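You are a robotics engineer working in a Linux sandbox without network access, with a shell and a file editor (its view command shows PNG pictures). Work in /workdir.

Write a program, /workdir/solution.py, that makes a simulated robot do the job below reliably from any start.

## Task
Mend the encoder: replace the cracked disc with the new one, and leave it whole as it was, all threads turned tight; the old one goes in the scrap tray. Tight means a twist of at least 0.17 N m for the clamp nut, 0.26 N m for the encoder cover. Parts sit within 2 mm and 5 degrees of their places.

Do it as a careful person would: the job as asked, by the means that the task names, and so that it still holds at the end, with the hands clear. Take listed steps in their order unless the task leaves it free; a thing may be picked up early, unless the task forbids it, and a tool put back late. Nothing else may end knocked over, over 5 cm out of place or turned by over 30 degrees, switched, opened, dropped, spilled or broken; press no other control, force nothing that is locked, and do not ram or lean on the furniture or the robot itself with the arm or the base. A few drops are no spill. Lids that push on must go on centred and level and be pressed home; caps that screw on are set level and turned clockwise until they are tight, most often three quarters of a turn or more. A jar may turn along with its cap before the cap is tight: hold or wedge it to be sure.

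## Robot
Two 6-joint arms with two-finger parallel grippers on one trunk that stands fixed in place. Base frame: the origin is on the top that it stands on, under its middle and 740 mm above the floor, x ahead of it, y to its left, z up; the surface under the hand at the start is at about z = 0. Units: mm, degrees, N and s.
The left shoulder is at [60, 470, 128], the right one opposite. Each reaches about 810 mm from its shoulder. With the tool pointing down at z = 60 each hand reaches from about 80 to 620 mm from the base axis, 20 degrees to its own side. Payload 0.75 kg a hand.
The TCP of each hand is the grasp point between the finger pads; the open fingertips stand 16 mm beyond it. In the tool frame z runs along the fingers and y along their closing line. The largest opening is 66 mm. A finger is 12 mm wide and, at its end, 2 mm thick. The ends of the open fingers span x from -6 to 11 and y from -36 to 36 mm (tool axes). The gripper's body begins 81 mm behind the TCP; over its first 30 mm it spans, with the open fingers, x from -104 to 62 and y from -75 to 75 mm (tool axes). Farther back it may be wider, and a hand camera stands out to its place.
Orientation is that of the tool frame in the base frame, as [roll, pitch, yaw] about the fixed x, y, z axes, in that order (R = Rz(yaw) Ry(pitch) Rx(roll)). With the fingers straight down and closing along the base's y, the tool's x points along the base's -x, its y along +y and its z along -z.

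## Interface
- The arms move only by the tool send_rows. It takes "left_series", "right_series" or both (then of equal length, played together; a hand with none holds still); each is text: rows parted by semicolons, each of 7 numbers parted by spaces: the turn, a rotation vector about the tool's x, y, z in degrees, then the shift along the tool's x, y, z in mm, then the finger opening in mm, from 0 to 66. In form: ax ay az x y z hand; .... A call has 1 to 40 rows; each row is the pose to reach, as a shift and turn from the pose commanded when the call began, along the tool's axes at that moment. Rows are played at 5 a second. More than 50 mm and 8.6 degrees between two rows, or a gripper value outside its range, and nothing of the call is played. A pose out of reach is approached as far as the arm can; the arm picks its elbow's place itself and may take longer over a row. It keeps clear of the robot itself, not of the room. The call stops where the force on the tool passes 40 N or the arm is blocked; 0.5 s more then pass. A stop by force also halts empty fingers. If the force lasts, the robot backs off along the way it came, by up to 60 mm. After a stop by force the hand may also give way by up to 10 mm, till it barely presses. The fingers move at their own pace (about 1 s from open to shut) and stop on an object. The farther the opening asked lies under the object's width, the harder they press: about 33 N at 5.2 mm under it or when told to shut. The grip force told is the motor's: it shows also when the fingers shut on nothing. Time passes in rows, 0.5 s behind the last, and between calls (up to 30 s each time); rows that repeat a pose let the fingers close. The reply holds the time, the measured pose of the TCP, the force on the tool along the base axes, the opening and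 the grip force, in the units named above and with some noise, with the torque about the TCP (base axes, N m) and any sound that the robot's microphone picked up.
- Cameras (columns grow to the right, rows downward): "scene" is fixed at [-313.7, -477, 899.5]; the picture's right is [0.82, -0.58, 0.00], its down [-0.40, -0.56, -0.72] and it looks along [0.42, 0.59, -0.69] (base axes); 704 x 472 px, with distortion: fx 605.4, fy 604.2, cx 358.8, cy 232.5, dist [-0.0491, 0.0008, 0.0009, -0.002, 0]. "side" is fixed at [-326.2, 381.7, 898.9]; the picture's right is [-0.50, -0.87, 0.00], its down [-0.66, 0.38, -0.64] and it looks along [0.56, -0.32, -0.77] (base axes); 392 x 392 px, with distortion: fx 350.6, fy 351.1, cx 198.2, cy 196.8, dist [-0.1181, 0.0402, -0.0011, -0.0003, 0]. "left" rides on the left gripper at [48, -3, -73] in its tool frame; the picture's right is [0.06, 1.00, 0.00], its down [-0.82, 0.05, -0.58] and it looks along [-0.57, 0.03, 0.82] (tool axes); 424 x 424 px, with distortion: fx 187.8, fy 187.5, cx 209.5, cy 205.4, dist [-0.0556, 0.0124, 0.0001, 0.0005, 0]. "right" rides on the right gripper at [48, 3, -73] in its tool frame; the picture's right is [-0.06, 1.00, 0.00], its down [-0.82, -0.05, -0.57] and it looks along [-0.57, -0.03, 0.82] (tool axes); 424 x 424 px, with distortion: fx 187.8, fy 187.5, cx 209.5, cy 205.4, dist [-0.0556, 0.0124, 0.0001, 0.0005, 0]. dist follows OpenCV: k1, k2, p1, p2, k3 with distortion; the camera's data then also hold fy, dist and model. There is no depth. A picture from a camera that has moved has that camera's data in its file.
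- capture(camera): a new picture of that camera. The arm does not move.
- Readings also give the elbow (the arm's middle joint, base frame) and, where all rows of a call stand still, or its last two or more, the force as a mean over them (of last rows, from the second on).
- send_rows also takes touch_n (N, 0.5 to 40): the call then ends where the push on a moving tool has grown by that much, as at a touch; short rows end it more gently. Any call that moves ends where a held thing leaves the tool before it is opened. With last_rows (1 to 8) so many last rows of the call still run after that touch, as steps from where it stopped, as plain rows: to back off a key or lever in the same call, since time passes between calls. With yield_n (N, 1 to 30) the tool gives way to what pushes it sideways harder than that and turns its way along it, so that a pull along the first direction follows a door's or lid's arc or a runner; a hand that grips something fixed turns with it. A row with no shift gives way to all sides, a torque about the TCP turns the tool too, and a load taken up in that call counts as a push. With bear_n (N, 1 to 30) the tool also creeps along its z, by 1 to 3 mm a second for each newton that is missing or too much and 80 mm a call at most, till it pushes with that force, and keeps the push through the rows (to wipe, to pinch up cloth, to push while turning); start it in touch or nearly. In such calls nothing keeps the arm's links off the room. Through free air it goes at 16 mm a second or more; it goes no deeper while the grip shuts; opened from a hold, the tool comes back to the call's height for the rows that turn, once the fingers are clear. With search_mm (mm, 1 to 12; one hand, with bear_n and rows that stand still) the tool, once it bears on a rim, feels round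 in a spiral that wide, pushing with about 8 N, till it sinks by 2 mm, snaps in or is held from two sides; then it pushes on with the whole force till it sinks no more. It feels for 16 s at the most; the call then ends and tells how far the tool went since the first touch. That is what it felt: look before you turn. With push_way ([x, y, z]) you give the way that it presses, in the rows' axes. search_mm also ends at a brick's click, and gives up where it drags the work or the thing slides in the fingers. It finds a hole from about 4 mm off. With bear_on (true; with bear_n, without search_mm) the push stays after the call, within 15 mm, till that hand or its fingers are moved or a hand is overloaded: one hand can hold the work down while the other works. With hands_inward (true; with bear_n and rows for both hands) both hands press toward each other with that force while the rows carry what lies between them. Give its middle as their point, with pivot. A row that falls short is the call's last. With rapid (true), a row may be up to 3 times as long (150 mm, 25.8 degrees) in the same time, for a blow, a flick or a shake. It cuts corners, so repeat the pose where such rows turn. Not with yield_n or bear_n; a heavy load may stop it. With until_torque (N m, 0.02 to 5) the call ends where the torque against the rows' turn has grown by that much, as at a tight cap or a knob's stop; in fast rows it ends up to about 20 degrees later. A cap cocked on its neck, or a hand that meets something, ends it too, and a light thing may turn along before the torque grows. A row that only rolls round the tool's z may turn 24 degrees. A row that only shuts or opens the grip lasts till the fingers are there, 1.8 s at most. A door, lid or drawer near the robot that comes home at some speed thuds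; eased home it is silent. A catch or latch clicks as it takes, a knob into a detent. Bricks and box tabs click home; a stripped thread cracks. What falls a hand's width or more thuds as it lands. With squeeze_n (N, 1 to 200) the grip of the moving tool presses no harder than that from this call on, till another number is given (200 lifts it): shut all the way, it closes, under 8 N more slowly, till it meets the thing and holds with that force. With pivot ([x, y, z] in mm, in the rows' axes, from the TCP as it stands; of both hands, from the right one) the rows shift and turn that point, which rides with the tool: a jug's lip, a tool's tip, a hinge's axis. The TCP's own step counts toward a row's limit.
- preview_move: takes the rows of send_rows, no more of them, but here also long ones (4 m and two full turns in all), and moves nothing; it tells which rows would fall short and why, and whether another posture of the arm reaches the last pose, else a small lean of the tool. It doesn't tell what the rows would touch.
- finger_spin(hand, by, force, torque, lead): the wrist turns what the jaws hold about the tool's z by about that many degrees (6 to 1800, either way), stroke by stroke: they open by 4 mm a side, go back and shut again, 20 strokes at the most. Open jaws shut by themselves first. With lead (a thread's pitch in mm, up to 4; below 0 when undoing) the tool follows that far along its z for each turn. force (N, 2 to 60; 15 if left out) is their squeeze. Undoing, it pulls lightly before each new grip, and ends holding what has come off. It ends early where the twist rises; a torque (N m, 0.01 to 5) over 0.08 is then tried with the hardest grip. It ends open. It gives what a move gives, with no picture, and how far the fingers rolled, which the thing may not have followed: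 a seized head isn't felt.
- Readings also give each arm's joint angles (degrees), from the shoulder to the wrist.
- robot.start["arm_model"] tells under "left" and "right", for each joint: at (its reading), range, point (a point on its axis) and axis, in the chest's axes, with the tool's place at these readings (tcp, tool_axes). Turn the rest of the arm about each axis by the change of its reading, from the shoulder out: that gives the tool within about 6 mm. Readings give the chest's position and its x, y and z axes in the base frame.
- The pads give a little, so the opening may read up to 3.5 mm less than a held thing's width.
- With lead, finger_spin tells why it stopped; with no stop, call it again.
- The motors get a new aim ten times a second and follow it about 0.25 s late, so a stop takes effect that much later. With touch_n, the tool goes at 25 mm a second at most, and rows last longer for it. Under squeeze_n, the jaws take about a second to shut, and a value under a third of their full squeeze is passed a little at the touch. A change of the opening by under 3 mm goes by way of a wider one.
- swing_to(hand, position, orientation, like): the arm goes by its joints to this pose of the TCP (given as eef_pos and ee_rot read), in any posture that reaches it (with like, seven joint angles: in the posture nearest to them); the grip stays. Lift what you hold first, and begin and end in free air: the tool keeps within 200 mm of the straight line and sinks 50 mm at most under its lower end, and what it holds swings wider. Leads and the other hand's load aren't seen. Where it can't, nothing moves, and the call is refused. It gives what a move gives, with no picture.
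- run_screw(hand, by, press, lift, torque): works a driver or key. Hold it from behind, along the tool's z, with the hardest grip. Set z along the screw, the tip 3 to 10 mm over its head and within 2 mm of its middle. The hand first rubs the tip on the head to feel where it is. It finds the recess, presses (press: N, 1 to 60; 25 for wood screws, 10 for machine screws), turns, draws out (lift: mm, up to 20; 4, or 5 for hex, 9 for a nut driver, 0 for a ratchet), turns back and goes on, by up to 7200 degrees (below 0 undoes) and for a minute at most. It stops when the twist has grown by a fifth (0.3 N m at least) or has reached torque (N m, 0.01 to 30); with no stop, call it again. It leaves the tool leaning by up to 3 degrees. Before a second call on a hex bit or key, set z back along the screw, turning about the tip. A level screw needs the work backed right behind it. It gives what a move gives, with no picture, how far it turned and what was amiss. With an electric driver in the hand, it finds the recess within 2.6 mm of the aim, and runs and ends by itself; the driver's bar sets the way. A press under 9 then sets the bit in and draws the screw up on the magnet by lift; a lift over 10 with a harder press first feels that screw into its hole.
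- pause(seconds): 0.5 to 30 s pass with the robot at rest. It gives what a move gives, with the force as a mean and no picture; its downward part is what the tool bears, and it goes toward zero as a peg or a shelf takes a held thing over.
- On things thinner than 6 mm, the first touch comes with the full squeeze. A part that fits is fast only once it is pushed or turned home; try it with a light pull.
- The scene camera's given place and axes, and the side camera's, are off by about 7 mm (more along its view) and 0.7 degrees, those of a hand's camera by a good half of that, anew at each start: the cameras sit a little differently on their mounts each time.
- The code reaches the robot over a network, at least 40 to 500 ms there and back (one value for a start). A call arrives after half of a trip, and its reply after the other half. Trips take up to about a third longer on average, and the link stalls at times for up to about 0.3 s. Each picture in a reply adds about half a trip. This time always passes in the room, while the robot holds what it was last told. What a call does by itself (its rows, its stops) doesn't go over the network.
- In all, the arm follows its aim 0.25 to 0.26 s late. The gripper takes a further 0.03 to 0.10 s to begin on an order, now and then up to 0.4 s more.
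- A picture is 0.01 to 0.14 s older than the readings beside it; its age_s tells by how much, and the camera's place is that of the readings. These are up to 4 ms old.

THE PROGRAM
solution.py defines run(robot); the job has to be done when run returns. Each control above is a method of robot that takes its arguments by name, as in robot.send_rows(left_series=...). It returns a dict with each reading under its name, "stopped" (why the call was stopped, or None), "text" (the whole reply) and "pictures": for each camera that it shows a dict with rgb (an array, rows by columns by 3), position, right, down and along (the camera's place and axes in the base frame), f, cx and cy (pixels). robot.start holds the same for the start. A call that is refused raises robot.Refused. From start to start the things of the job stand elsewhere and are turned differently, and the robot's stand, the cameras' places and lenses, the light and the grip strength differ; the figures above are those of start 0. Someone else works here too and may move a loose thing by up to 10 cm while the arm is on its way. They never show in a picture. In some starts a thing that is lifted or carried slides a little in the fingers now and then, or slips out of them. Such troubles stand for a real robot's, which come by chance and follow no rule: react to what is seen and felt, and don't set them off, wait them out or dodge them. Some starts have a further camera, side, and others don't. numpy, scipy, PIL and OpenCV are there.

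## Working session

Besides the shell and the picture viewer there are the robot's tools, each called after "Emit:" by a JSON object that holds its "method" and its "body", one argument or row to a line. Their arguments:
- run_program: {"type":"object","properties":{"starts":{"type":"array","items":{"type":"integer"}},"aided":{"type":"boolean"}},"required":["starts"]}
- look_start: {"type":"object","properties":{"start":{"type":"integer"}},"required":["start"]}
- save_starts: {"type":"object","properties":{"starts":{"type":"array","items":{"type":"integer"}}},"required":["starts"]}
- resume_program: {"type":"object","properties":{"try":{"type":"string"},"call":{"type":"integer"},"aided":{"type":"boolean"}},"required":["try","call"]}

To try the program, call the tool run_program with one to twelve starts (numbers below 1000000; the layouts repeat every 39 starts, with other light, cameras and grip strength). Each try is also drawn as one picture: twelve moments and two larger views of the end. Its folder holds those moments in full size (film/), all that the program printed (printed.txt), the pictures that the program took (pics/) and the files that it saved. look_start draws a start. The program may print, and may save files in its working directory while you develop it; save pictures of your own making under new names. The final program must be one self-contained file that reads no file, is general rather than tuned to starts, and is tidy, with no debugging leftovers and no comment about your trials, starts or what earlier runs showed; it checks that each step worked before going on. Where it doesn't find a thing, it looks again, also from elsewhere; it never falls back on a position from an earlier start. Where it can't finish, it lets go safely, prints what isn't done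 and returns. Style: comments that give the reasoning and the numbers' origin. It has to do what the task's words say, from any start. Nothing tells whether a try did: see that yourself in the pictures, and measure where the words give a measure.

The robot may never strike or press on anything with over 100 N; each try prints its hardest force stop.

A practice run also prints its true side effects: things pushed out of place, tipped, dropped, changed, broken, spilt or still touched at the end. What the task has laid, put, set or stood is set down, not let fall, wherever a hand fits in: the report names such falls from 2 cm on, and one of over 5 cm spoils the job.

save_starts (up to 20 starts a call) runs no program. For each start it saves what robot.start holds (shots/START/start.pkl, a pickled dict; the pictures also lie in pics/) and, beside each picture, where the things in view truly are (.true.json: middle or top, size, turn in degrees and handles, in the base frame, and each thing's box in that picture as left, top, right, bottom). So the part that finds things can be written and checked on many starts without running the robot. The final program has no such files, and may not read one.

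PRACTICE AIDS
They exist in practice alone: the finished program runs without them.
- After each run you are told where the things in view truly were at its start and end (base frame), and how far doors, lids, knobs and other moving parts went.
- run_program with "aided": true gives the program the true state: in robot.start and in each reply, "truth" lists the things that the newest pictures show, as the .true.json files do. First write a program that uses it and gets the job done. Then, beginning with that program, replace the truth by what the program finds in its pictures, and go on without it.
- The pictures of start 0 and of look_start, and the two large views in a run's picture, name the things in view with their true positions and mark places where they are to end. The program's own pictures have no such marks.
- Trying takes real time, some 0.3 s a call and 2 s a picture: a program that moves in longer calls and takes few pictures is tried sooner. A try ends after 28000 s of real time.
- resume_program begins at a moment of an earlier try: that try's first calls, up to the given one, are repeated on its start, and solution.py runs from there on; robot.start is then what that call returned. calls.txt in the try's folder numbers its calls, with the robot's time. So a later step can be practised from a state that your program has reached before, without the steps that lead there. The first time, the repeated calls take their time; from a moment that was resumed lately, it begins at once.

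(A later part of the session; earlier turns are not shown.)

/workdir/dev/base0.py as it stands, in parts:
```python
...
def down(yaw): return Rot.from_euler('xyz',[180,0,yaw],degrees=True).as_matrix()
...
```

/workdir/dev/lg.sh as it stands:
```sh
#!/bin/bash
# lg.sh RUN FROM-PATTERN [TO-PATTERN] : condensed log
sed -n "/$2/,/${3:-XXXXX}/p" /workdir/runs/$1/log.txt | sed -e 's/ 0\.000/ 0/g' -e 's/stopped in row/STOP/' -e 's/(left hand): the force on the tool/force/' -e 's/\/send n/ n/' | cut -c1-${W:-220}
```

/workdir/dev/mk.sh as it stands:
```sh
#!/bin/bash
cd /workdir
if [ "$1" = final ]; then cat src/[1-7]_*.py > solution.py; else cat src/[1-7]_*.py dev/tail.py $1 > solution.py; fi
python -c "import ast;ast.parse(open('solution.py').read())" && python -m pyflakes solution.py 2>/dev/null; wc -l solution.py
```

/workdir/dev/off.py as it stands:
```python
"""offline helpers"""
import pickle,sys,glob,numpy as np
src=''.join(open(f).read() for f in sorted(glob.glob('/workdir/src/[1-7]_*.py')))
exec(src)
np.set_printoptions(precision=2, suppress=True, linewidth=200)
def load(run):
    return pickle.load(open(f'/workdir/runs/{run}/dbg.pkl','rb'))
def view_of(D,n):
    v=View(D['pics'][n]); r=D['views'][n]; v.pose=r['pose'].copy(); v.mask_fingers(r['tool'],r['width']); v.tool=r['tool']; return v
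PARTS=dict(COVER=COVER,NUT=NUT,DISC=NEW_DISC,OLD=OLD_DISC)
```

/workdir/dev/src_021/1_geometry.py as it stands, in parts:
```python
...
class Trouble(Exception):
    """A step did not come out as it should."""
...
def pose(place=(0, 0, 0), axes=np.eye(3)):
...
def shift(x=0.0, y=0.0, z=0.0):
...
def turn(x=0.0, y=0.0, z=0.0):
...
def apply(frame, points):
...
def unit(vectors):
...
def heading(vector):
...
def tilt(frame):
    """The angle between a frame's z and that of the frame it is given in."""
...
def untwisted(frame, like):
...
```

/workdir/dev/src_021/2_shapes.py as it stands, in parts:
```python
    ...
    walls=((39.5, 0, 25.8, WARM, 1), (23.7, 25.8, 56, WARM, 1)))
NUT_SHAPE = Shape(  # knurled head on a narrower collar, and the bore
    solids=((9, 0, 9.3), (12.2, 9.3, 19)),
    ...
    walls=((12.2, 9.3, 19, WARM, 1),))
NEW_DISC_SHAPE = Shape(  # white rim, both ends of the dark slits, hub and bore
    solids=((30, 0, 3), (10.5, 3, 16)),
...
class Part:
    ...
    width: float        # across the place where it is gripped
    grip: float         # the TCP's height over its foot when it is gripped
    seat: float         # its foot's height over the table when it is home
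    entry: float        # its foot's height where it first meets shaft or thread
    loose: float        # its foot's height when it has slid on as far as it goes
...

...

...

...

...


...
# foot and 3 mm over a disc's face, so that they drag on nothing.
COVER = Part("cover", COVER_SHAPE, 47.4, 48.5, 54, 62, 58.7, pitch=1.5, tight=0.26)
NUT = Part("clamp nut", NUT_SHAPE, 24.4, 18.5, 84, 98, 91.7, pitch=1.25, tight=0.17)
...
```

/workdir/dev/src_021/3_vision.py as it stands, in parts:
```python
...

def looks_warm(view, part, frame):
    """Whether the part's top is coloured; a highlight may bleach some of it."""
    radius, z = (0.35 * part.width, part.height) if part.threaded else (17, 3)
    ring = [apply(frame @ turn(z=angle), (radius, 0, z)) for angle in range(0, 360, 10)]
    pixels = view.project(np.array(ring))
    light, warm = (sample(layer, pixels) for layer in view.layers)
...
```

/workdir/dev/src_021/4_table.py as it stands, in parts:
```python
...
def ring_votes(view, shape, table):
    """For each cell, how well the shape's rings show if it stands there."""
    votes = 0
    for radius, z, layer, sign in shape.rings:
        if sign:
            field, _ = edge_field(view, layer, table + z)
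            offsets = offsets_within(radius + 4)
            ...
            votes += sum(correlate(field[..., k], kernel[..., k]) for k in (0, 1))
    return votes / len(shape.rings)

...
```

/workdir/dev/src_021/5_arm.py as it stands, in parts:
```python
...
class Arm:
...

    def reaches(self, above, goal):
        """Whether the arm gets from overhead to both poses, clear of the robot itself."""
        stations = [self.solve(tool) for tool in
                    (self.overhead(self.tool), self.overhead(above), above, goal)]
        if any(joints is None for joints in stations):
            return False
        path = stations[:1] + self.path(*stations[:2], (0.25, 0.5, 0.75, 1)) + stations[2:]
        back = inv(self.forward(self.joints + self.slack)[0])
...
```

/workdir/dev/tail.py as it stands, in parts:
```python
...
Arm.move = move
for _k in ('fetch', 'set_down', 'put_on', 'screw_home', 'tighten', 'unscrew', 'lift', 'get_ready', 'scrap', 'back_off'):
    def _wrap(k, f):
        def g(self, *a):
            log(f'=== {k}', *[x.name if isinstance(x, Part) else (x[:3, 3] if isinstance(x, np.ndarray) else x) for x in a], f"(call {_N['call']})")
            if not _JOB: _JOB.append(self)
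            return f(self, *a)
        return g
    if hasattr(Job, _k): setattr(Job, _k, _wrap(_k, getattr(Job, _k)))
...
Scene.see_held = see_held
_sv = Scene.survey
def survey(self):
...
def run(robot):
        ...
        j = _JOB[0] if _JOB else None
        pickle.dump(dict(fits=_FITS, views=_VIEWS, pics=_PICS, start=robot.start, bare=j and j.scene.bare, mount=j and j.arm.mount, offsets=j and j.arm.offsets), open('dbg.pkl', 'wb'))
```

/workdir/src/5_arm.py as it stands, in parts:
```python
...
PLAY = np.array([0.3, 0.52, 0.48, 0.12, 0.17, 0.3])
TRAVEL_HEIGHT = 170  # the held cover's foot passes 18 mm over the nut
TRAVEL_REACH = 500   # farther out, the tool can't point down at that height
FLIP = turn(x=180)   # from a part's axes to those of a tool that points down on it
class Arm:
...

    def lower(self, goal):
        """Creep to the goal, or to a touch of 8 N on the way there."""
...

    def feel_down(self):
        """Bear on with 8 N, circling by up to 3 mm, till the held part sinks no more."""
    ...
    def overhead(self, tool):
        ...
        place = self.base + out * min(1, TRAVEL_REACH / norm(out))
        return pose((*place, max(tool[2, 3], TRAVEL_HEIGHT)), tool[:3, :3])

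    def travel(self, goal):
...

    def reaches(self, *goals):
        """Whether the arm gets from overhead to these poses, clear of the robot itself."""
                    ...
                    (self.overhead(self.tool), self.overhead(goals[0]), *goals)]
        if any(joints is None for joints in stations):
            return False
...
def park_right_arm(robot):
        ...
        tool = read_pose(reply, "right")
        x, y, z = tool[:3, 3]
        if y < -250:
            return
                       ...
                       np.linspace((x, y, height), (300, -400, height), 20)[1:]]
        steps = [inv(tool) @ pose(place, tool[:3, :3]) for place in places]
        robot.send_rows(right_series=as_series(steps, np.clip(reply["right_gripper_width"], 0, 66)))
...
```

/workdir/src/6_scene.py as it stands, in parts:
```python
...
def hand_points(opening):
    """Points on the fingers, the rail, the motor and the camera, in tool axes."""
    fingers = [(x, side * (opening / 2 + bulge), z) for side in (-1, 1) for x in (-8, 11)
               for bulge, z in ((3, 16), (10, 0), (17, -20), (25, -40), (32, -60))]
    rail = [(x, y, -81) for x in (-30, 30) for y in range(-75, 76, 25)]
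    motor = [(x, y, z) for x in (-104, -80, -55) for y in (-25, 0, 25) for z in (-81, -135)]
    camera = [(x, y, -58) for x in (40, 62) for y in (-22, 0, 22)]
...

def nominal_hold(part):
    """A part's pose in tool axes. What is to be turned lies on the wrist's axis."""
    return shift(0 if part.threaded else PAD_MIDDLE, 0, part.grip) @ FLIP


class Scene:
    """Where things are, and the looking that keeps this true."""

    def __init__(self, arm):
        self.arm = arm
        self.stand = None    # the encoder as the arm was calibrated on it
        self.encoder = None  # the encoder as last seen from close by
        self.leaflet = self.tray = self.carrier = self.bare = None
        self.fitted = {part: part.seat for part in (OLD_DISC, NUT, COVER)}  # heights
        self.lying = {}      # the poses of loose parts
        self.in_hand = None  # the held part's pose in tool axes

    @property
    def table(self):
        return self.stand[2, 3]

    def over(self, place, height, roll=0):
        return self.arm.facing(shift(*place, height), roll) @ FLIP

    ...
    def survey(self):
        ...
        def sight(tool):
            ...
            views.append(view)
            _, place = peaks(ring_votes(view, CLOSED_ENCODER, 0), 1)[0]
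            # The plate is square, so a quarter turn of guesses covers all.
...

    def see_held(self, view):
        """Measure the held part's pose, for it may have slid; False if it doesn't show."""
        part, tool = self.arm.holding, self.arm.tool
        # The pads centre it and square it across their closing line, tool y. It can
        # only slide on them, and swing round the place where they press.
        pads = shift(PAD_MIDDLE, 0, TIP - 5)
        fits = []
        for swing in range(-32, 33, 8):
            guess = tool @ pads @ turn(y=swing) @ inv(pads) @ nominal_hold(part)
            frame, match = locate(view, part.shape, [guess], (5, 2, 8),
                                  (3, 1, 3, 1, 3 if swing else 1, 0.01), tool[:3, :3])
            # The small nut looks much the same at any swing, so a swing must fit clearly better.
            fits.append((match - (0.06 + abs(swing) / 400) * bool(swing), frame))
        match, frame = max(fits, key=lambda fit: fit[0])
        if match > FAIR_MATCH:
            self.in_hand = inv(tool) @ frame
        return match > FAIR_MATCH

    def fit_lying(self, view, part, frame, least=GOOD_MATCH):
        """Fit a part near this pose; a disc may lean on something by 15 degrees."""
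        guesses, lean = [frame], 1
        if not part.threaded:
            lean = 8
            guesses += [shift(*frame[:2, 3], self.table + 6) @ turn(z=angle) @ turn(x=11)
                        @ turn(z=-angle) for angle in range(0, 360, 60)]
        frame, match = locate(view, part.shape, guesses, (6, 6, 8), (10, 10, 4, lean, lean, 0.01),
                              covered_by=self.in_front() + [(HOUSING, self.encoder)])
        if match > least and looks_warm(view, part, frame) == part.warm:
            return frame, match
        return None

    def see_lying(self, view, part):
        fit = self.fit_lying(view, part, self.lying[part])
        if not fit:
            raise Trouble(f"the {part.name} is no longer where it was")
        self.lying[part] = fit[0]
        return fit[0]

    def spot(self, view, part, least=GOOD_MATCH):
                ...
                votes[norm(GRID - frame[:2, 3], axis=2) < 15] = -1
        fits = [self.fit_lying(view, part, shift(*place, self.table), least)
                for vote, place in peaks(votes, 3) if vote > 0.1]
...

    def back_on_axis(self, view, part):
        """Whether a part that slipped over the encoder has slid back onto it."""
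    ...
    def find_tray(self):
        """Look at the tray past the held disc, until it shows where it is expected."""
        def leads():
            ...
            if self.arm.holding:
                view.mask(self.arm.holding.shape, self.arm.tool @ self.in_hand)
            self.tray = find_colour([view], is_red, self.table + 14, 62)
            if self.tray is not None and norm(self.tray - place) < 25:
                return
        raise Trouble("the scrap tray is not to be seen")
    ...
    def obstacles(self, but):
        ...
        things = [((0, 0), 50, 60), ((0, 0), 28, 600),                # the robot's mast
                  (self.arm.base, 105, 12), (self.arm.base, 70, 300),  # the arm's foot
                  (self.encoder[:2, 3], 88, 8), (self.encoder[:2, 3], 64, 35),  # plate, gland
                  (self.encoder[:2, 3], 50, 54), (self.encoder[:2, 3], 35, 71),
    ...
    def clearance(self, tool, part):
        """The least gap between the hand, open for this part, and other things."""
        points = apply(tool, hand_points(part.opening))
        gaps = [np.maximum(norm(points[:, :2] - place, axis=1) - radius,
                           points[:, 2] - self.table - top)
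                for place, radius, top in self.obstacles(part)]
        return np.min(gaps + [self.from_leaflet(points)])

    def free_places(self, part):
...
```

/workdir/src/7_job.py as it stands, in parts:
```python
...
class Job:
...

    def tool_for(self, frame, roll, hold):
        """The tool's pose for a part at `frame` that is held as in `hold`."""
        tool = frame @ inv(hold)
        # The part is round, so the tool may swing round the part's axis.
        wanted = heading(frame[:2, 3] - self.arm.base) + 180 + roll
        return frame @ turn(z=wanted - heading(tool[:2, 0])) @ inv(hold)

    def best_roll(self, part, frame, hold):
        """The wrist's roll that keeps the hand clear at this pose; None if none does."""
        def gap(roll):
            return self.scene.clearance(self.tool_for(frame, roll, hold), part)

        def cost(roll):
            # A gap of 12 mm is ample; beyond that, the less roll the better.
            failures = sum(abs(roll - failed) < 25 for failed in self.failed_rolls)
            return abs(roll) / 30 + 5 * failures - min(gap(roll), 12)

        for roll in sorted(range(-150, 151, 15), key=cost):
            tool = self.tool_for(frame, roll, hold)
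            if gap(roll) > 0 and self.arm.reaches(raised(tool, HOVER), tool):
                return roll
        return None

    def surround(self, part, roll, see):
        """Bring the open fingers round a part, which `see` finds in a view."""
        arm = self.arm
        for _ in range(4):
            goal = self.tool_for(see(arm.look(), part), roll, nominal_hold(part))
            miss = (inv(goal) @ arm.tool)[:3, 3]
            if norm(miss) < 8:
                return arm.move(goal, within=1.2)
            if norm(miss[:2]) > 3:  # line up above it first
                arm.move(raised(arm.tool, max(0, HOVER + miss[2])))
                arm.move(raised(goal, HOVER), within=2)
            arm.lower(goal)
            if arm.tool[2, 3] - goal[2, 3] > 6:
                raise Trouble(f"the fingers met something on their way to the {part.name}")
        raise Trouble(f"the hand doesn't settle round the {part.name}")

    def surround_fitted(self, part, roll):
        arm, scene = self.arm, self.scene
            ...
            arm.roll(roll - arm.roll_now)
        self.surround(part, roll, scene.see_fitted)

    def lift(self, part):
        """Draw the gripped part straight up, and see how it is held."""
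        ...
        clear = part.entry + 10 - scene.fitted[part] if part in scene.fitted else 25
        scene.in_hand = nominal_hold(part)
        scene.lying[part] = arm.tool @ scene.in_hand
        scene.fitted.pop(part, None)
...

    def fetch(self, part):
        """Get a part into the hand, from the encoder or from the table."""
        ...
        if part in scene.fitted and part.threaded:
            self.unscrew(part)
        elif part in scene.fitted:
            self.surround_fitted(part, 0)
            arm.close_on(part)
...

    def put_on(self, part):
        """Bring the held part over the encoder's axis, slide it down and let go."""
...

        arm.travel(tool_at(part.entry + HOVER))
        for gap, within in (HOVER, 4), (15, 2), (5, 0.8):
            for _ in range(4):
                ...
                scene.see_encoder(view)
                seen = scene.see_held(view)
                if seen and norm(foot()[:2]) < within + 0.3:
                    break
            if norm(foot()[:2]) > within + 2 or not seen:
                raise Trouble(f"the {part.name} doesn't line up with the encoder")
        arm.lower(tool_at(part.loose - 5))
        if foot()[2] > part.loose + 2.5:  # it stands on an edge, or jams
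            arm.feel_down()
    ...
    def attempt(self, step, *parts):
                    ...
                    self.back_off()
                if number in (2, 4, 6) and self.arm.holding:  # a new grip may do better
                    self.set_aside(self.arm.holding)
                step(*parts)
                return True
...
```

```bash
cd /workdir && python - <<'E'
def sub(path, old, new):
    s=open(path).read(); assert s.count(old)==1,(path,old,s.count(old)); open(path,'w').write(s.replace(old,new))
def between(path, a, b, new):
    s=open(path).read(); i=s.index(a); j=s.index(b,i); open(path,'w').write(s[:i]+new+s[j:])
h='src/2_shapes.py'; v='src/3_vision.py'; a='src/5_arm.py'; c='src/6_scene.py'; j='src/7_job.py'
between(h,'NUT_SHAPE = ','NEW_DISC_SHAPE = ','''NUT_SHAPE = Shape(  # knurled head on a narrow collar, and both ends of the bore
    solids=((7, 0, 8.2), (12, 8.2, 19)),
    rings=((12, 19, WARM, 1), (12, 8.2, WARM, 1), (4.55, 19, LIGHT, -1),
           (7, 0, WARM, 1), (4.55, 0, LIGHT, -1)),
    walls=((12, 8.2, 19, WARM, 1), (7, 0, 8.2, WARM, 1)))
''')
sub(h,'''    grip: float         # the TCP's height over its foot when it is gripped
''','''    grip: float         # the TCP's height over its foot when it is gripped
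    waist: float        # the height over its foot at which the pads then press
''')
between(h,'COVER = Part(','CLOSED_ENCODER','''COVER = Part("cover", COVER_SHAPE, 47.4, 48.5, 44.5, 54, 62, 58.7, pitch=1.5, tight=0.26)
NUT = Part("clamp nut", NUT_SHAPE, 24, 18.5, 13.6, 84, 98, 91.7, pitch=1.25, tight=0.17)
OLD_DISC = Part("old disc", OLD_DISC_SHAPE, 21, 21.5, 11, 68, 98, 68)
NEW_DISC = Part("new disc", NEW_DISC_SHAPE, 21, 21.5, 11, 68, 98, 68, warm=False)
''')
between(v,'def looks_warm','\n\n\n' if False else '    pixels = view.project(np.array(ring))','''def looks_warm(view, part, frame):
    """Whether a ring on the part is coloured; a highlight may bleach some of it."""
    radius, z = (0.35 * part.width, part.waist) if part.threaded else (17, 3)
    ring = [apply(frame @ turn(z=angle), (radius, 0, z)) for angle in range(0, 360, 10)]
''')
sub('src/4_table.py','''    votes = 0
    for radius, z, layer, sign in shape.rings:
        if sign:
''','''    votes = 0
    for radius, z, layer, sign in shape.rings:
        if sign and z > 0:  # a ring on its very foot is hidden from above
''')
sub('src/4_table.py','''    return votes / len(shape.rings)''','''    return votes / sum(z > 0 for _, z, *_ in shape.rings)''')

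# ---- arm
sub(a,'''TRAVEL_HEIGHT = 170  # the held cover's foot passes 18 mm over the nut
''','''TRAVEL_HEIGHT = 170  # the open hand and the smaller parts pass 35 mm over the closed encoder
''')
between(a,'    def lower(self','    def feel_down','''    def lower(self, goal, beyond=0.0):
        """Creep to the goal and so far below it, or to a touch on the way there."""
        touch = 8
        for _ in range(8):
            before = self.tool[2, 3]
            if not self.go(shift(z=-beyond) @ goal, pace=4, touch_n=touch):
                return
            # Friction alone can pass for a touch. Then the next try gets on; far out,
            # where friction shows as up to 10 N, it may need a higher mark for that.
            stalled = before - self.tool[2, 3] < 1
            if stalled and (touch > 8 or self.tool[2, 3] - goal[2, 3] < 5):
                return
            touch = 14 if stalled else 8

''')
sub(a,'''        return pose((*place, max(tool[2, 3], TRAVEL_HEIGHT)), tool[:3, :3])
''','''        # The cover hangs lowest, and may slide by 20 mm more before it is lost.
        height = TRAVEL_HEIGHT + 20 * (self.holding is COVER)
        return pose((*place, max(tool[2, 3], height)), tool[:3, :3])
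''')
between(a,'    def reaches(self','        if any(joints is None','''    def reaches(self, above, goal):
        """Whether the arm gets from overhead to both poses, clear of the robot itself."""
        # The goal may yet turn out to lie some mm lower, or nearer to the arm's foot.
        nearer = shift(*8 * unit(self.base - goal[:2, 3]), -4) @ goal
        stations = [self.solve(tool) for tool in
                    (self.overhead(self.tool), self.overhead(above), above, goal, nearer)]
''')
between(a,'''        x, y, z = tool[:3, 3]
        if y < -250:''','''        steps = [inv(tool)''','''        if tool[1, 3] < -250:
            return
        # Stretched across, it can only rise as it draws in toward its shoulder.
        places = np.linspace(tool[:3, 3], (230, -380, 300), 25)[1:]
''')

# ---- scene
between(c,'def nominal_hold','class Scene','''def nominal_hold(part):
    """A part's pose in tool axes. What is to be turned lies on the wrist's axis."""
    return shift(0 if part.threaded else PAD_MIDDLE, 0, part.grip) @ FLIP


def swung(part, hold, angle):
    """The hold, with the part swung round the line between the pads."""
    waist = pose(apply(hold, (0, 0, part.waist)))
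    return waist @ turn(y=angle) @ inv(waist) @ hold


def swing_of(hold):
    return np.degrees(np.arctan2(-hold[0, 2], -hold[2, 2]))


def toppled_nuts(place, table):
    """The poses in which the nut can rest here other than upright."""
    return [shift(*place, table + NUT.height) @ FLIP] + [
        shift(*place, table + NUT.radius) @ turn(z=angle) @ turn(y=90) @ shift(z=-NUT.waist)
        for angle in range(0, 360, 30)]


''')
sub(c,'''        self.in_hand = None  # the held part's pose in tool axes
''','''        self.gripped = None  # the held part's pose in tool axes when the fingers shut,
        self.in_hand = None  # and as last seen
''')
between(c,'    def see_held(','    def see_lying(','''    def see_held(self, view):
        """Measure the held part's pose, for it may have slid; False if it doesn't show."""
        part, tool = self.arm.holding, self.arm.tool
        # The pads centre it and square it across their closing line, tool y. It can
        # only slide toward their tips, and swing round the place where they press.
        fits = []
        for slide in np.arange(0, part.height - part.grip + TIP, 9):
            for swing in (0, -8, 8, -16, 16, -24, 24, -32, 32)[:5 if slide else 9]:
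                guess = tool @ shift(z=slide) @ swung(part, self.gripped, swing)
                frame, match = locate(view, part.shape, [guess], (5, 2, 7),
                                      (3, 1, 3, 1, 3 if swing else 1, 0.01), tool[:3, :3])
                # A small round part looks much the same either way, so a change
                # has to fit clearly better than none.
                fits.append((match - 0.08 * bool(swing) - abs(swing) / 400 - slide / 200, frame))
        match, frame = max(fits, key=lambda fit: fit[0])
        if match > FAIR_MATCH:
            self.in_hand = inv(tool) @ frame
        return match > FAIR_MATCH

    def held_loosely(self):
        """Whether the part has slid too far for the fingers to press it home."""
        slid = apply(self.in_hand - self.gripped, (0, 0, self.arm.holding.waist))
        return norm(slid) > 6 or abs(swing_of(self.in_hand)) > 22

    def fit_lying(self, view, part, frame, least=GOOD_MATCH):
        """Fit a part near this pose; a disc may lean on something by 15 degrees."""
        guesses, doubt = [frame], (1, 1, 12 if 45 < tilt(frame) < 135 else 0.01)
        if not part.threaded:
            doubt = 8, 8, 0.01
            guesses += [shift(*frame[:2, 3], self.table + 6) @ turn(z=angle) @ turn(x=11)
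                        @ turn(z=-angle) for angle in range(0, 360, 60)]
        frame, match = locate(view, part.shape, guesses, (6, 6, 8), (10, 10, 4, *doubt),
                              covered_by=self.in_front() + [(HOUSING, self.encoder)])
        if match > least and looks_warm(view, part, frame) == part.warm:
            return frame, match
        return None

''')
between(c,'''        fits = [self.fit_lying(view, part, shift(*place, self.table), least)''','    def back_on_axis','''        fits = []
        for vote, place in peaks(votes, 3):
            if vote > 0.1:
                rests = toppled_nuts(place, self.table) if part is NUT else []
                fits += [self.fit_lying(view, part, frame, least)
                         for frame in [shift(*place, self.table)] + rests]
        # Of so many toppled poses, one may fit as well as the upright one by chance.
        return max(filter(None, fits), key=lambda fit: fit[1] - 0.05 * (tilt(fit[0]) > 45),
                   default=None)

''')
sub(c,'''                view.mask(self.arm.holding.shape, self.arm.tool @ self.in_hand)
''','''                view.mask(self.arm.holding.shape, self.arm.tool @ self.in_hand)
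            else:
                view.mask(OLD_DISC.shape, self.lying[OLD_DISC])
''')
sub(c,'''        """Look at the tray past the held disc, until it shows where it is expected."""''','''        """Look at the tray past the old disc, until it shows where it is expected."""''')
sub(c,'''                  (self.arm.base, 105, 12), (self.arm.base, 70, 300),  # the arm's foot
''','''                  (self.arm.base, 105, 12), (self.arm.base, 55, 130),  # the arm's foot
''')
sub(c,'''        return np.min(gaps + [self.from_leaflet(points)])
''','''        # Only the fingertips are meant to come near the table.
        over_table = points[:, 2] - self.table + np.where(local[:, 2] < 0, -8, 0)
        return np.min(gaps + [self.from_leaflet(points), np.where(over_table < 0, over_table, 99)])
''')
sub(c,'''        points = apply(tool, hand_points(part.opening))
''','''        local = hand_points(part.opening)
        points = apply(tool, local)
''')
sub(c,'''    fingers = [(x, side * (opening / 2 + bulge), z) for side in (-1, 1) for x in (-8, 11)
               for bulge, z in ((3, 16), (10, 0), (17, -20), (25, -40), (32, -60))]
''','''    fingers = [(x, side * (opening / 2 + bulge), z) for side in (-1, 1)
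               for z, bulge, *edges in ((15.5, 2, -2, 8), (0, 10, -8, 11), (-20, 17, -15, 15),
                                        (-40, 25, -22, 19), (-60, 32, -28, 23)) for x in edges]
''')

# ---- job
between(j,'    def tool_for(','    def surround_fitted','''    def tool_for(self, frame, roll, hold):
        """The tool's pose for a part at `frame` that is held as in `hold`."""
        # The part is round, so the tool may go round its axis, to the nearest to upright.
        upright = self.scene.over(frame[:2, 3], 0, roll)
        return untwisted(frame, upright @ hold) @ inv(hold)

    def best_roll(self, part, frame, *holds):
        """A roll of the wrist that keeps the hand clear in these holds; None if none does."""
        tools = {roll: [self.tool_for(frame, roll, hold) for hold in holds]
                 for roll in range(-160, 161, 10)}
        gaps = {roll: min(self.scene.clearance(tool, part) for tool in tools[roll])
                for roll in tools}

        def cost(roll):
            # A gap of 12 mm is ample. Beyond that, the less roll the better, and
            # the more nearly level the two fingertips are.
            failures = sum(abs(roll - failed) < 25 for failed in self.failed_rolls)
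            return (abs(roll) / 30 + 5 * failures - min(gaps[roll], 12)
                    + 20 * abs(tools[roll][0][2, 1]))

        for roll in sorted(tools, key=cost):
            if gaps[roll] > 0 and all(abs(tool[2, 1]) < 0.28  # the sine of 16 degrees
                                      and self.arm.reaches(raised(tool, HOVER), tool)
                                      for tool in tools[roll]):
                return roll
        return None

    def surround(self, part, roll, hold, see):
        """Bring the open fingers round a part, which `see` finds in a view."""
        arm = self.arm
        for _ in range(4):
            goal = self.tool_for(see(arm.look(), part), roll, hold)
            miss = (inv(goal) @ arm.tool)[:3, 3]
            if norm(miss) < 8:
                return arm.move(goal, within=1.2)
            if norm(miss[:2]) > 3:  # line up above it first
                arm.move(raised(arm.tool, max(0, HOVER + miss[2])))
                arm.move(raised(goal, HOVER), within=2)
            arm.lower(goal)
            if arm.tool[2, 3] - goal[2, 3] > 6:
                raise Trouble(f"the fingers met something on their way to the {part.name}")
        raise Trouble(f"the hand doesn't settle round the {part.name}")

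''')
sub(j,'''        self.surround(part, roll, scene.see_fitted)
''','''        self.surround(part, roll, nominal_hold(part), scene.see_fitted)
''')
sub(j,'''    def lift(self, part):''','''    def lift(self, part, hold):''')
sub(j,'''        scene.in_hand = nominal_hold(part)
''','''        scene.in_hand = scene.gripped = hold
''')
between(j,'    def fetch(self','    def put_on','''    def pick_up(self, part, holds):
        """Take a part from the table, in the first of these holds that has room."""
        arm, scene = self.arm, self.scene
        for hold in holds:
            roll = self.best_roll(part, scene.lying[part], hold)
            if roll is not None:
                arm.travel(raised(self.tool_for(scene.lying[part], roll, hold), HOVER))
                self.surround(part, roll, hold, scene.see_lying)
                arm.close_on(part)
                return self.lift(part, hold)
        raise Trouble(f"the hand can't get at the {part.name}")

    def turn_up(self, part):
        """Turn a toppled nut back: the hand leans one way to take it, the other to set it down."""
        # Gripped nearer the tips than usual, for these must stay off the table.
        out = 5 if tilt(self.scene.lying[part]) < 135 else 9
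        self.pick_up(part, [shift(PAD_MIDDLE, 0, out) @ swung(part, nominal_hold(part), way * swing)
                            for swing in range(45, 181, 15) for way in (-1, 1)])
        self.set_aside(part)

    def fetch(self, part):
        """Get a part into the hand, from the encoder or from the table."""
        arm, scene = self.arm, self.scene
        hold = nominal_hold(part)
        if arm.holding is part:
            return
        if part not in scene.fitted:
            arm.open(part.opening)
            scene.find(part)
        if part not in scene.fitted:
            for _ in range(3):
                if tilt(scene.lying[part]) > 45:
                    self.turn_up(part)
            # A leaning disc needs a leaning hand, or else one that grips it askew.
            return self.pick_up(part, [swung(part, hold, swing) for swing in (0, -7, 7, -14, 14)])
        if part.threaded:
            self.unscrew(part)
        else:
            self.surround_fitted(part, 0)
            arm.close_on(part)
        self.lift(part, hold)

    def let_go(self, part):
        """Open, and draw back far enough to see the part whole."""
        self.arm.open(part.opening)
        self.arm.go(raised(self.arm.tool, HOVER), pace=15)

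    def set_down(self, part, frame, roll, rest=0):
        """Lower the held part till it stands at this pose, or `rest` degrees short of it."""
        arm, scene = self.arm, self.scene

        def goal():
            return self.tool_for(frame, roll, swung(part, scene.in_hand, -rest))

        arm.travel(shift(z=HOVER) @ goal())
        scene.see_held(arm.look())
        arm.move(shift(z=HOVER) @ goal(), within=3)
        arm.lower(goal(), beyond=15)  # the table's height is known to 6 mm or so
        if arm.tool[2, 3] - goal()[2, 3] > 10:
            scene.see_held(arm.look())
        if arm.tool[2, 3] - goal()[2, 3] > 10:
            scene.bare &= norm(GRID - frame[:2, 3], axis=2) > part.radius
            raise Trouble(f"something lies where the {part.name} was to go")
        standing = arm.tool @ scene.in_hand
        scene.lying[part] = standing if abs(rest) > 45 else pose(standing[:3, 3])
        self.let_go(part)
        scene.see_lying(arm.look(), part)

    def set_aside(self, part):
        """Set the held part on a free place, as nearly upright as the hand can lean."""
        scene = self.scene
        swing = swing_of(scene.in_hand)
        way, places = np.sign(swing), scene.free_places(part)
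        # The nut rights itself from up to 30 degrees. Failing that, it is laid on
        # its side, so that the hand can take it again leaning by 45 degrees.
        for rest in [angle for angle in (0, 8, 16) if angle < abs(swing) + 1] + [90] * (part is NUT):
            holds = [swung(part, scene.in_hand, -way * rest)]
            if rest == 90:
                holds.append(swung(part, scene.in_hand, -swing - way * 45))
            for place in places:
                frame = shift(*place, scene.table)
                roll = self.best_roll(part, frame, *holds)
                if roll is not None:
                    return self.set_down(part, frame, roll, way * rest)
        raise Trouble(f"there is no room for the {part.name}")

''')
sub(j,'''                seen = scene.see_held(view)
                if seen''','''                seen = scene.see_held(view)
                if scene.held_loosely():
                    raise Trouble(f"the {part.name} has slid in the fingers")
                if seen''')
sub(j,'''        arm.lower(tool_at(part.loose - 5))
''','''        arm.lower(tool_at(part.loose), beyond=5)
''')
sub(j,'''        arm.travel(tool_at(part.entry + HOVER))
''','''        if scene.held_loosely():
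            raise Trouble(f"the {part.name} has slid in the fingers")
        arm.travel(tool_at(part.entry + HOVER))
''')
sub(j,'''        self.unscrew(part)
        self.lift(part)
        raise''','''        self.unscrew(part)
        self.lift(part, nominal_hold(part))
        raise''')
sub(j,'''                if number in (2, 4, 6) and self.arm.holding:  # a new grip may do better
                    self.set_aside(self.arm.holding)
''','''                if self.arm.holding and (number % 2 == 0 or self.scene.held_loosely()):
                    self.set_aside(self.arm.holding)  # a new grip may do better
''')
E
sed -n '/def swing_of/,/^def toppled/p' src/6_scene.py | head -3; dev/mk.sh
cat > /tmp/t4.py <<'E'
exec(open('/workdir/dev/off.py').read())
for s in (-50,20,135): print(swing_of(swung(NUT,nominal_hold(NUT),s)))
class A: pass
def held(run,pics,part):
    D=load(run)
    for n in pics:
        v=view_of(D,n); a=A(); a.tool=v.tool; a.holding=part; sc=Scene(a); sc.gripped=sc.in_hand=nominal_hold(part)
        import time; t=time.time(); r=sc.see_held(v); print(run,n,r,sc.in_hand[:3,3],round(swing_of(sc.in_hand),1),sc.held_loosely(),round(time.time()-t,2))
held('023_start6',[15,16],COVER); held('023_start1',[15,67,68,70],COVER); held('021_start4',[45,47],NEW_DISC); held('023_start8',[51,52,53,54],NUT); held('023_start7',[50,51,52,53],NUT); held('021_start5',[56],NUT)
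E
python /tmp/t4.py
```

```text
def swing_of(hold):
    return np.degrees(np.arctan2(-hold[0, 2], -hold[2, 2]))

1631 solution.py
-50.00000000000001
19.999999999999996
135.0
023_start6 15 True [-1.72  0.15 69.82] -1.2 True 0.36
023_start6 16 True [-1.48  0.12 69.99] -0.8 True 0.33
023_start1 15 True [-1.13  0.18 49.12] -0.9 False 0.34
023_start1 67 True [-0.09  0.09 69.01] 0.1 True 0.33
023_start1 68 True [-0.22  0.09 68.7 ] -0.5 True 0.33
023_start1 70 True [-0.37  0.09 68.71] -0.7 True 0.34
021_start4 45 True [-1.02  0.02 20.69] -18.3 False 0.38
021_start4 47 True [-0.81  0.05 20.51] -17.3 False 0.35
023_start8 51 True [-1.86 -0.03 18.77] 0.2 False 0.23
023_start8 52 True [-1.61 -0.01 18.56] 0.5 False 0.21
023_start8 53 True [-1.83  0.02 18.83] 0.4 False 0.22
023_start8 54 True [-1.72  0.   18.71] 0.5 False 0.22
023_start7 50 True [-0.15 -0.02 19.84] 0.3 False 0.21
023_start7 51 True [ 0.12 -0.03 19.52] 0.3 False 0.22
023_start7 52 True [ 0.11  0.04 19.55] 0.4 False 0.22
023_start7 53 True [ 0.03 -0.01 19.64] 0.3 False 0.21
021_start5 56 False [ 0.   0.  18.5] -0.0 False 0.24
```

```bash
cd /workdir && python - <<'E'
s=open('dev/tail.py').read()
s=s.replace("for _k in ('fetch',","""_PARTS = {p.name: p for p in (COVER, NUT, OLD_DISC, NEW_DISC)}
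_SNAP = {}
def _snap(job):
    import copy
    a = {k: v for k, v in job.arm.__dict__.items() if k != 'robot'}; a['holding'] = a['holding'] and a['holding'].name
    s = {k: v for k, v in job.scene.__dict__.items() if k != 'arm'}
    for k in 'fitted', 'lying': s[k] = {p.name: v for p, v in s[k].items()}
    s['bare'] = None if s['bare'] is None else np.packbits(s['bare'])
    _SNAP[_N['call']] = copy.deepcopy((a, s))
def _restore(robot, state):
    a, s = state; job = Job.__new__(Job); job.robot = robot; job.failed_rolls = []
    job.arm = Arm.__new__(Arm); job.arm.__dict__.update(a); job.arm.robot = robot; job.arm.holding = _PARTS.get(a['holding'])
    job.scene = Scene(job.arm); job.scene.__dict__.update(s)
    for k in 'fitted', 'lying': setattr(job.scene, k, {_PARTS[p]: v for p, v in s[k].items()})
    job.scene.bare = np.unpackbits(s['bare'])[:GRID[..., 0].size].reshape(GRID.shape[:2]).astype(bool)
    return job
for _k in ('pick_up', 'turn_up', 'set_aside', 'fetch',""")
s=s.replace("            if not _JOB: _JOB.append(self)\n","            if not _JOB: _JOB.append(self)\n            _snap(self)\n")
s=s.replace("pickle.dump(dict(fits=_FITS,","pickle.dump(dict(snap=_SNAP, fits=_FITS,")
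s=s.replace("*[x.name if isinstance(x, Part) else (x[:3, 3] if isinstance(x, np.ndarray) else x) for x in a]","*[x.name if isinstance(x, Part) else (x[:3, 3] if isinstance(x, np.ndarray) else '' if isinstance(x, list) else x) for x in a]")
# keep only the best of many fits in spot
s=s.replace("_sv = Scene.survey","""_sp = Scene.spot
def spot(self, view, part, *a):
    n, k = len(_LOG), len(_FITS); r = _sp(self, view, part, *a)
    fs = sorted(_FITS[k:], key=lambda f: -f['match']); del _LOG[n:]; _FITS[k:] = fs[:2]
    log(f"   spot p{getattr(view, 'number', '?')} {part.name}", r and (f'{r[1]:.2f}', r[0][:3, 3], r[0][:3, 2]), [(round(f['match'], 2), int(tilt(f['frame'])), f['frame'][:2, 3].round()) for f in fs[:4]]); return r
Scene.spot = spot
_sv = Scene.survey""")
open('dev/tail.py','w').write(s)
E
cat > dev/res.py <<'E'
"""res.py RUN CALL 'python statements using job' : build a solution that goes on from a snapshot"""
import sys,pickle,base64,zlib,subprocess,textwrap
run,call,body=sys.argv[1],int(sys.argv[2]),sys.argv[3]
D=pickle.load(open(f'/workdir/runs/{run}/dbg.pkl','rb'))
if call not in D['snap']: sys.exit(str(sorted(D['snap'])))
b=base64.b64encode(zlib.compress(pickle.dumps(D['snap'][call]))).decode()
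open('/workdir/dev/x_res.py','w').write(f'''
import base64, zlib
def _run(robot):
    job = _restore(robot, pickle.loads(zlib.decompress(base64.b64decode("{b}")))); arm, scene = job.arm, job.scene
    _JOB.append(job)
'''+textwrap.indent(body,'    ')+'\n')
subprocess.run(['/workdir/dev/mk.sh','dev/x_res.py'])
E
grep -E "offsets" runs/023_start4/log.txt | cut -c1-330; python - <<'E'
exec(open('/workdir/dev/off.py').read())
D=load('023_start4')
class R: start=D['start']
a=Arm(R); a.mount=D['mount']; a.offsets=D['offsets']; a.joints=D['views'][50]['joints']; a.opening=0.0; a.width=0.0
a.joints=a.inverse(shift(0,0,25)@a.forward(a.joints)[0],a.joints)
import re
l=[x for x in open('/workdir/runs/023_start4/log.txt') if 'offsets' in x][0]
num=lambda s:np.array([float(x) for x in re.findall(r'-?\d+\.?\d*',s)])
st=num(l.split('stand')[1].split('leaflet')[0]); lf=num(l.split('leaflet')[1].split('tray')[0].replace('float64','')); tr=num(l.split('tray')[1].split('carrier')[0]); ca=num(l.split('carrier')[1].split('lying')[0])
enc=[f['frame'] for f in D['fits'] if f['name']=='HOUS'][-1]
stand=shift(*st)@turn(z=heading(enc[:,0]))
s=dict(stand=stand,encoder=enc,leaflet=shift(*lf[:3])@turn(z=lf[3]),tray=tr,carrier=ca,bare=np.packbits(D['bare']),fitted={'new disc':68},lying={'cover':shift(31,171,st[2]),'old disc':shift(220,-75,0),'clamp nut':shift(306,139,st[2])},in_hand=None,gripped=None)
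d={k:v for k,v in a.__dict__.items() if k!='robot'}
D['snap']={216:(d,s)}; pickle.dump(D,open('/workdir/runs/023_start4/dbg.pkl','wb'))
E
python dev/res.py 023_start4 216 'job.back_off(); job.attempt(job.fit, NUT)'
```

```text
   offsets [-0.    0.65 -0.02 -2.74 -0.72 -0.87] stand [181.08 141.36  -2.89] leaflet (array([346.  ,  30.  ,  -2.89]), np.float64(-11.5)) tray [226. -88.] carrier [148. 342.] lying {'new disc': array([190.98, 419.48,  -2.14])}
1660 solution.py
```

Emit:
{"method": "resume_program", "body": {
  "try": "runs/023_start4",
  "call": 216,
  "aided": true
}}

```text
start 4: the program ran to its end; ended at 658 s after 155 calls; force stops 0; side effects: none; picture: runs/024_start4/film.png
truly, at the start (base frame, mm): new disc middle [189.0, 416.0, 8.0], turned -88.0 degrees; encoder cover middle [175.0, 140.0, 82.0], turned -90.0 degrees; encoder scrap top [215.0, -90.0, 4.0], turned -90.0 degrees; card tray left back ear middle [234.0, -558.0, 2.0], turned to 0.0 degrees (shut 90.0, open 0.0); card tray left inner wall middle [145.0, -488.0, 2.0], turned to 0.0 degrees (shut 90.0, open 0.0); disc carrier middle [145.0, 340.0, 11.0], turned -90.0 degrees; leaflet middle [474.0, -680.0, 133.0], turned -90.0 degrees; card tray left wall top middle [145.0, -520.0, 2.0], turned to 0.0 degrees (shut 90.0, open 0.0); card tray left outer wall middle [145.0, -552.0, 2.0], turned to 0.0 degrees (shut 90.0, open 0.0); card tray back wall middle [236.0, -680.0, 2.0], turned to 0.0 degrees (shut 90.0, open 0.0); card tray middle [145.0, -680.0, 2.0], turned -90.0 degrees; leaflet middle [431.0, 12.0, 133.0], turned -102.0 degrees; blue impeller middle [50.0, -320.0, 23.0], turned -79.0 degrees; red impeller middle [320.0, -770.0, 23.0], turned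 -90.0 degrees
truly, at the end (base frame, mm): new disc middle [175.0, 140.0, 76.0], turned -138.0 degrees; clamp nut middle [175.0, 140.0, 93.0], turned 95.0 degrees; encoder cover middle [28.0, 168.0, 28.0], turned -150.0 degrees; cracked disc middle [215.0, -77.0, 12.0], turned -93.0 degrees; encoder scrap top [215.0, -90.0, 4.0], turned -90.0 degrees; disc carrier middle [145.0, 340.0, 11.0], turned -90.0 degrees; scrap tray middle [215.0, -90.0, 12.0], turned -90.0 degrees; leaflet middle [431.0, 12.0, 133.0], turned -102.0 degrees; card tray left back ear middle [234.0, -558.0, 2.0], turned to 0.0 degrees (shut 90.0, open 0.0); card tray left inner wall middle [145.0, -488.0, 2.0], turned to 0.0 degrees (shut 90.0, open 0.0); leaflet middle [474.0, -680.0, 133.0], turned -90.0 degrees; card tray left wall top middle [145.0, -520.0, 2.0], turned to 0.0 degrees (shut 90.0, open 0.0); card tray left outer wall middle [145.0, -552.0, 2.0], turned to 0.0 degrees (shut 90.0, open 0.0); card tray back wall middle [236.0, -680.0, 2.0], turned to 0.0 degrees (shut 90.0, open 0.0); card tray middle [145.0, -680.0, 2.0], turned -90.0 degrees; blue impeller middle [50.0, -320.0, 23.0], turned -79.0 degrees
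truly, parts that move: card tray left back ear turns from 90 (shut) to 0 (open) degrees: 0 at the start, 0 to 0 on the way, 0 at the end; card tray left inner wall turns from 90 (shut) to 0 (open) degrees: 0 at the start, 0 to 0 on the way, 0 at the end; card tray left wall top turns from 90 (shut) to 0 (open) degrees: 0 at the start, 0 to 0 on the way, 0 at the end; card tray left outer wall turns from 90 (shut) to 0 (open) degrees: 0 at the start, 0 to 0 on the way, 0 at the end; card tray back wall turns from 90 (shut) to 0 (open) degrees: 0 at the start, 0 to 0 on the way, 0 at the end
Mishap: the clamp nut is no longer where it was.
The clamp nut is turned to 0.29 N m.
calls 155 pics 28 time 657.2 cpu 6
```

```bash
cd /workdir && W=165 dev/lg.sh 024_start4 '=== fetch' '=== put_on' | grep -v "move miss\|preview\|see_encoder" | grep -E "===|spot|truth clamp|fit_lying|in hand|Mishap|close_on|STOP" | head -64; grep -c preview runs/024_start4/log.txt
```

```text
=== fetch clamp nut (call 3)
   truth clamp nut [287.0, 125.0, 13.0] tilt 90 yaw -55.0
   spot p1 clamp nut ('0.58', array([301.25, 134.41,   7.51]), array([-0.82, -0.57,  0.  ])) [(0.58, 89, array([301., 134.])), (0.54, 89, array([301., 135.])), (0.42
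=== turn_up clamp nut (call 6)
=== pick_up clamp nut  (call 6)
   fit p2 fit_lying NUT m=0.80 at [301.1  134.53   7.37] d [-0.16  0.12 -0.14] rot [-0.05  0.07  0.77] tilt 89.8
c12 t397.8 lower/go n20 [-0.954 -0.003 -1.219 -2.579 0.790 48.983 40.000] {'touch_n': 8} [279.0, 124.6, 19.4] q6 115.3 F [-1.0, 2.5, 0.2] Mz -0.04 w 40.0 0.0 STOP 20
   fit p3 fit_lying NUT m=0.60 at [300.8  134.08   8.51] d [-0.3  -0.46  1.14] rot [ 0.11 -0.17 -1.82] tilt 90.0
   truth clamp nut [287.0, 125.0, 12.0] tilt 90 yaw -57.0
c17 t403.6 pick_up/close_on n3 [0.000 0 0 0 0 0 0]  [279.3, 125.2, 21.1] q6 114.5 F [1.9, -3.3, 1.2] Mz 0.0 w 23.5 33.2  
=== lift clamp nut [-8.78  0.   16.7 ] (call 17)
   truth clamp nut [287.0, 125.0, 38.0] tilt 90 yaw -57.0
   truth clamp nut [284.0, 125.0, 164.0] tilt 90 yaw -57.0
      in hand p4 clamp nut True [-9.07  0.04 17.87] [  0.02 -59.94   0.  ] 0.81 0.74 0.66 0.61 0.75 0.23 0.71 0.19 0.64 0.81 0.77 0.62 0.57 0.74
=== set_aside clamp nut (call 20)
=== set_down clamp nut [302.   116.    -2.89] -30 -90.0 (call 22)
   truth clamp nut [285.0, 125.0, 166.0] tilt 29 yaw 173.0
   truth clamp nut [295.0, 112.0, 161.0] tilt 89 yaw -176.0
   truth clamp nut [297.0, 109.0, 59.0] tilt 90 yaw -176.0
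      in hand p5 clamp nut True [-9.16  0.02 18.01] [  0.07 -59.81   0.  ] 0.78 0.84 0.71 0.60 0.73 0.20 0.71 0.16 0.65 0.78 0.85 0.63 0.58 0.41
   truth clamp nut [294.0, 106.0, 58.0] tilt 90 yaw -177.0
   truth clamp nut [295.0, 104.0, 12.0] tilt 91 yaw -177.0
c28 t428.6 lower/go n25 [0.118 0.540 -0.380 37.388 0.069 52.997 0] {'touch_n': 8} [298.8, 111.8, 27.2] q6 -74.9 F [0.3, -0.5, 0.9] Mz 0.0 w 23.5 32.9 STOP 22 force c
   truth clamp nut [297.0, 103.0, 13.0] tilt 91 yaw -178.0
c29 t430.6 lower/go n8 [-0.324 0.743 -0.498 11.296 4.189 9.157 0] {'touch_n': 8} [301.3, 110.9, 27.4] q6 -77.6 F [0.3, 0.8, 0.9] Mz 0.03 w 23.5 33.0 STOP 6 force cha
   truth clamp nut [290.0, 102.0, 12.0] tilt 90 yaw -177.0
   fit p6 fit_lying NUT m=0.75 at [299.31  98.72   9.11] d [-5.7   0.86 -1.07] rot [0.02 0.   1.63] tilt 91.6
=== turn_up clamp nut (call 32)
=== pick_up clamp nut  (call 32)
   fit p7 fit_lying NUT m=0.65 at [298.98  99.38   7.38] d [-0.33  0.67 -1.74] rot [ 0.07  0.01 -1.31] tilt 91.5
c39 t451.6 lower/go n19 [0.160 0.280 0.450 2.462 -1.678 46.597 40.000] {'touch_n': 8} [302.4, 113.9, 26.9] q6 -111.7 F [-0.7, 0.3, 2.4] Mz -0.01 w 39.3 0.2 STOP 19 f
   fit p8 fit_lying NUT m=0.70 at [298.49  99.22   7.96] d [-0.49 -0.16  0.59] rot [ 0.19  0.01 -0.67] tilt 91.3
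   truth clamp nut [289.0, 102.0, 12.0] tilt 90 yaw -177.0
c43 t456.0 pick_up/close_on n3 [0.000 0 0 0 0 0 0]  [299.4, 113.1, 26.1] q6 -110.0 F [-1.7, 2.4, 2.3] Mz 0.04 w 23.5 32.9  
=== lift clamp nut [-6.62  0.   19.52] (call 43)
   truth clamp nut [287.0, 103.0, 33.0] tilt 89 yaw -177.0
   truth clamp nut [284.0, 106.0, 164.0] tilt 89 yaw -178.0
      in hand p9 clamp nut True [-8.37 -0.01 20.85] [  0.07 -44.71   0.  ] 0.55 0.42 0.57 0.49 0.58 0.38 0.65 0.35 0.55 0.51 0.49 0.57 0.48 0.56
=== set_aside clamp nut (call 46)
   truth clamp nut [284.0, 105.0, 164.0] tilt 89 yaw -178.0
=== set_down clamp nut [302.   116.    -2.89] 130 -8.0 (call 47)
   truth clamp nut [283.0, 105.0, 165.0] tilt 7 yaw -21.0
   truth clamp nut [293.0, 110.0, 163.0] tilt 7 yaw -22.0
   truth clamp nut [292.0, 110.0, 57.0] tilt 7 yaw -22.0
      in hand p10 clamp nut True [-4.36  0.02 16.75] [ -0.07 -37.74  -0.  ] 0.63 0.49 0.85 0.53 0.72 0.57 0.73 0.42 0.56 0.69 0.49 0.62 0.48 0.62
   truth clamp nut [295.0, 109.0, 50.0] tilt 14 yaw -21.0
   truth clamp nut [295.0, 107.0, 11.0] tilt 13 yaw -21.0
c53 t478.4 lower/go n25 [-0.254 -0.485 -0.653 -38.798 0.653 52.041 0] {'touch_n': 8} [300.7, 113.2, 27.4] q6 86.2 F [0.0, 0.2, 1.0] Mz 0.05 w 23.5 32.9 STOP 19 force
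   truth clamp nut [295.0, 106.0, 11.0] tilt 13 yaw -21.0
c54 t480.1 lower/go n10 [-0.417 -0.810 -0.150 -13.980 -0.471 15.404 0] {'touch_n': 8} [301.2, 112.4, 27.3] q6 85.6 F [-0.6, -0.8, 1.6] Mz 0.05 w 23.5 33.2 STOP 5 for
   truth clamp nut [297.0, 105.0, 11.0] tilt 13 yaw -21.0
c55 t482.3 lower/go n10 [-0.357 -1.005 -0.407 -14.546 0.251 14.924 0] {'touch_n': 14} [302.5, 111.3, 27.1] q6 85.7 F [-1.0, 0.1, 1.5] Mz -0.01 w 23.5 32.5 STOP 7 for
   truth clamp nut [298.0, 109.0, 10.0] tilt 0 yaw -22.0
   fit p11 fit_lying NUT m=0.49 at [306.1  116.24   4.33] d [2.14 4.17 1.88] rot [-0.14  0.01 -0.  ] tilt 0.1
>>> Mishap: the clamp nut is no longer where it was.
=== back_off (call 58)
=== fetch clamp nut (call 61)
   spot p12 clamp nut ('0.69', array([304.63, 113.29,  -2.96]), array([-0.,  0.,  1.])) [(0.69, 0, array([305., 113.])), (0.42, 179, array([305., 114.])), (0.4, 89, 
=== pick_up clamp nut  (call 65)
   fit p13 fit_lying NUT m=0.76 at [303.92 114.25  -1.93] d [-0.72  0.95  1.04] rot [-0.38 -0.02  0.  ] tilt 0.5
   fit p14 fit_lying NUT m=0.81 at [304.48 113.36  -3.65] d [ 0.56 -0.89 -1.72] rot [0.57 0.28 0.  ] tilt 0.2
   truth clamp nut [298.0, 108.0, 10.0] tilt 0 yaw -22.0
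c72 t510.4 pick_up/close_on n3 [0.000 0 0 0 0 0 0]  [297.2, 108.9, 19.3] q6 0.9 F [-2.0, 4.8, 0.2] Mz -0.03 w 23.5 32.7  
=== lift clamp nut [ 0.   0.  18.5] (call 72)
0
```

```bash
cd /workdir && cat > dev/ed.py <<'E'
def sub(path, old, new):
    s=open(path).read(); assert s.count(old)==1,(path,old,s.count(old)); open(path,'w').write(s.replace(old,new))
def between(path, a, b, new):
    s=open(path).read(); i=s.index(a); j=s.index(b,i); open(path,'w').write(s[:i]+new+s[j:])
g='src/1_geometry.py'; h='src/2_shapes.py'; v='src/3_vision.py'; t='src/4_table.py'; a='src/5_arm.py'; c='src/6_scene.py'; j='src/7_job.py'
E
python - <<'E'
exec(open('dev/ed.py').read())
between(c,'''        fits = []
        for slide in np.arange''','''        match, frame = max(fits, key=lambda fit: fit[0])''','''        changes = [(slide, swing) for slide in np.arange(0, part.height - part.grip + TIP, 9)
                   for swing in (0, -8, 8, -16, 16, -24, 24, -32, 32)[:5 if slide else 9]]
        if abs(swing_of(self.gripped)) > 30:  # too little of its outline shows to tell them apart
            del changes[1:]
        fits = []
        for slide, swing in changes:
            guess = tool @ shift(z=slide) @ swung(part, self.gripped, swing)
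            frame, match = locate(view, part.shape, [guess], (5, 2, 7),
                                  (3, 1, 3, 1, 3 if swing else 1, 0.01), tool[:3, :3])
            # A round part looks much alike either way, so a change must fit clearly better.
            fits.append((match - 0.08 * bool(swing) - abs(swing) / 400 - slide / 200, frame))
''')
sub(j,'''standing if abs(rest) > 45 else pose(standing[:3, 3])''','''standing if abs(rest) > 45 else shift(*standing[:2, 3], frame[2, 3])''')
E
dev/mk.sh
```

```text
1656 solution.py
```

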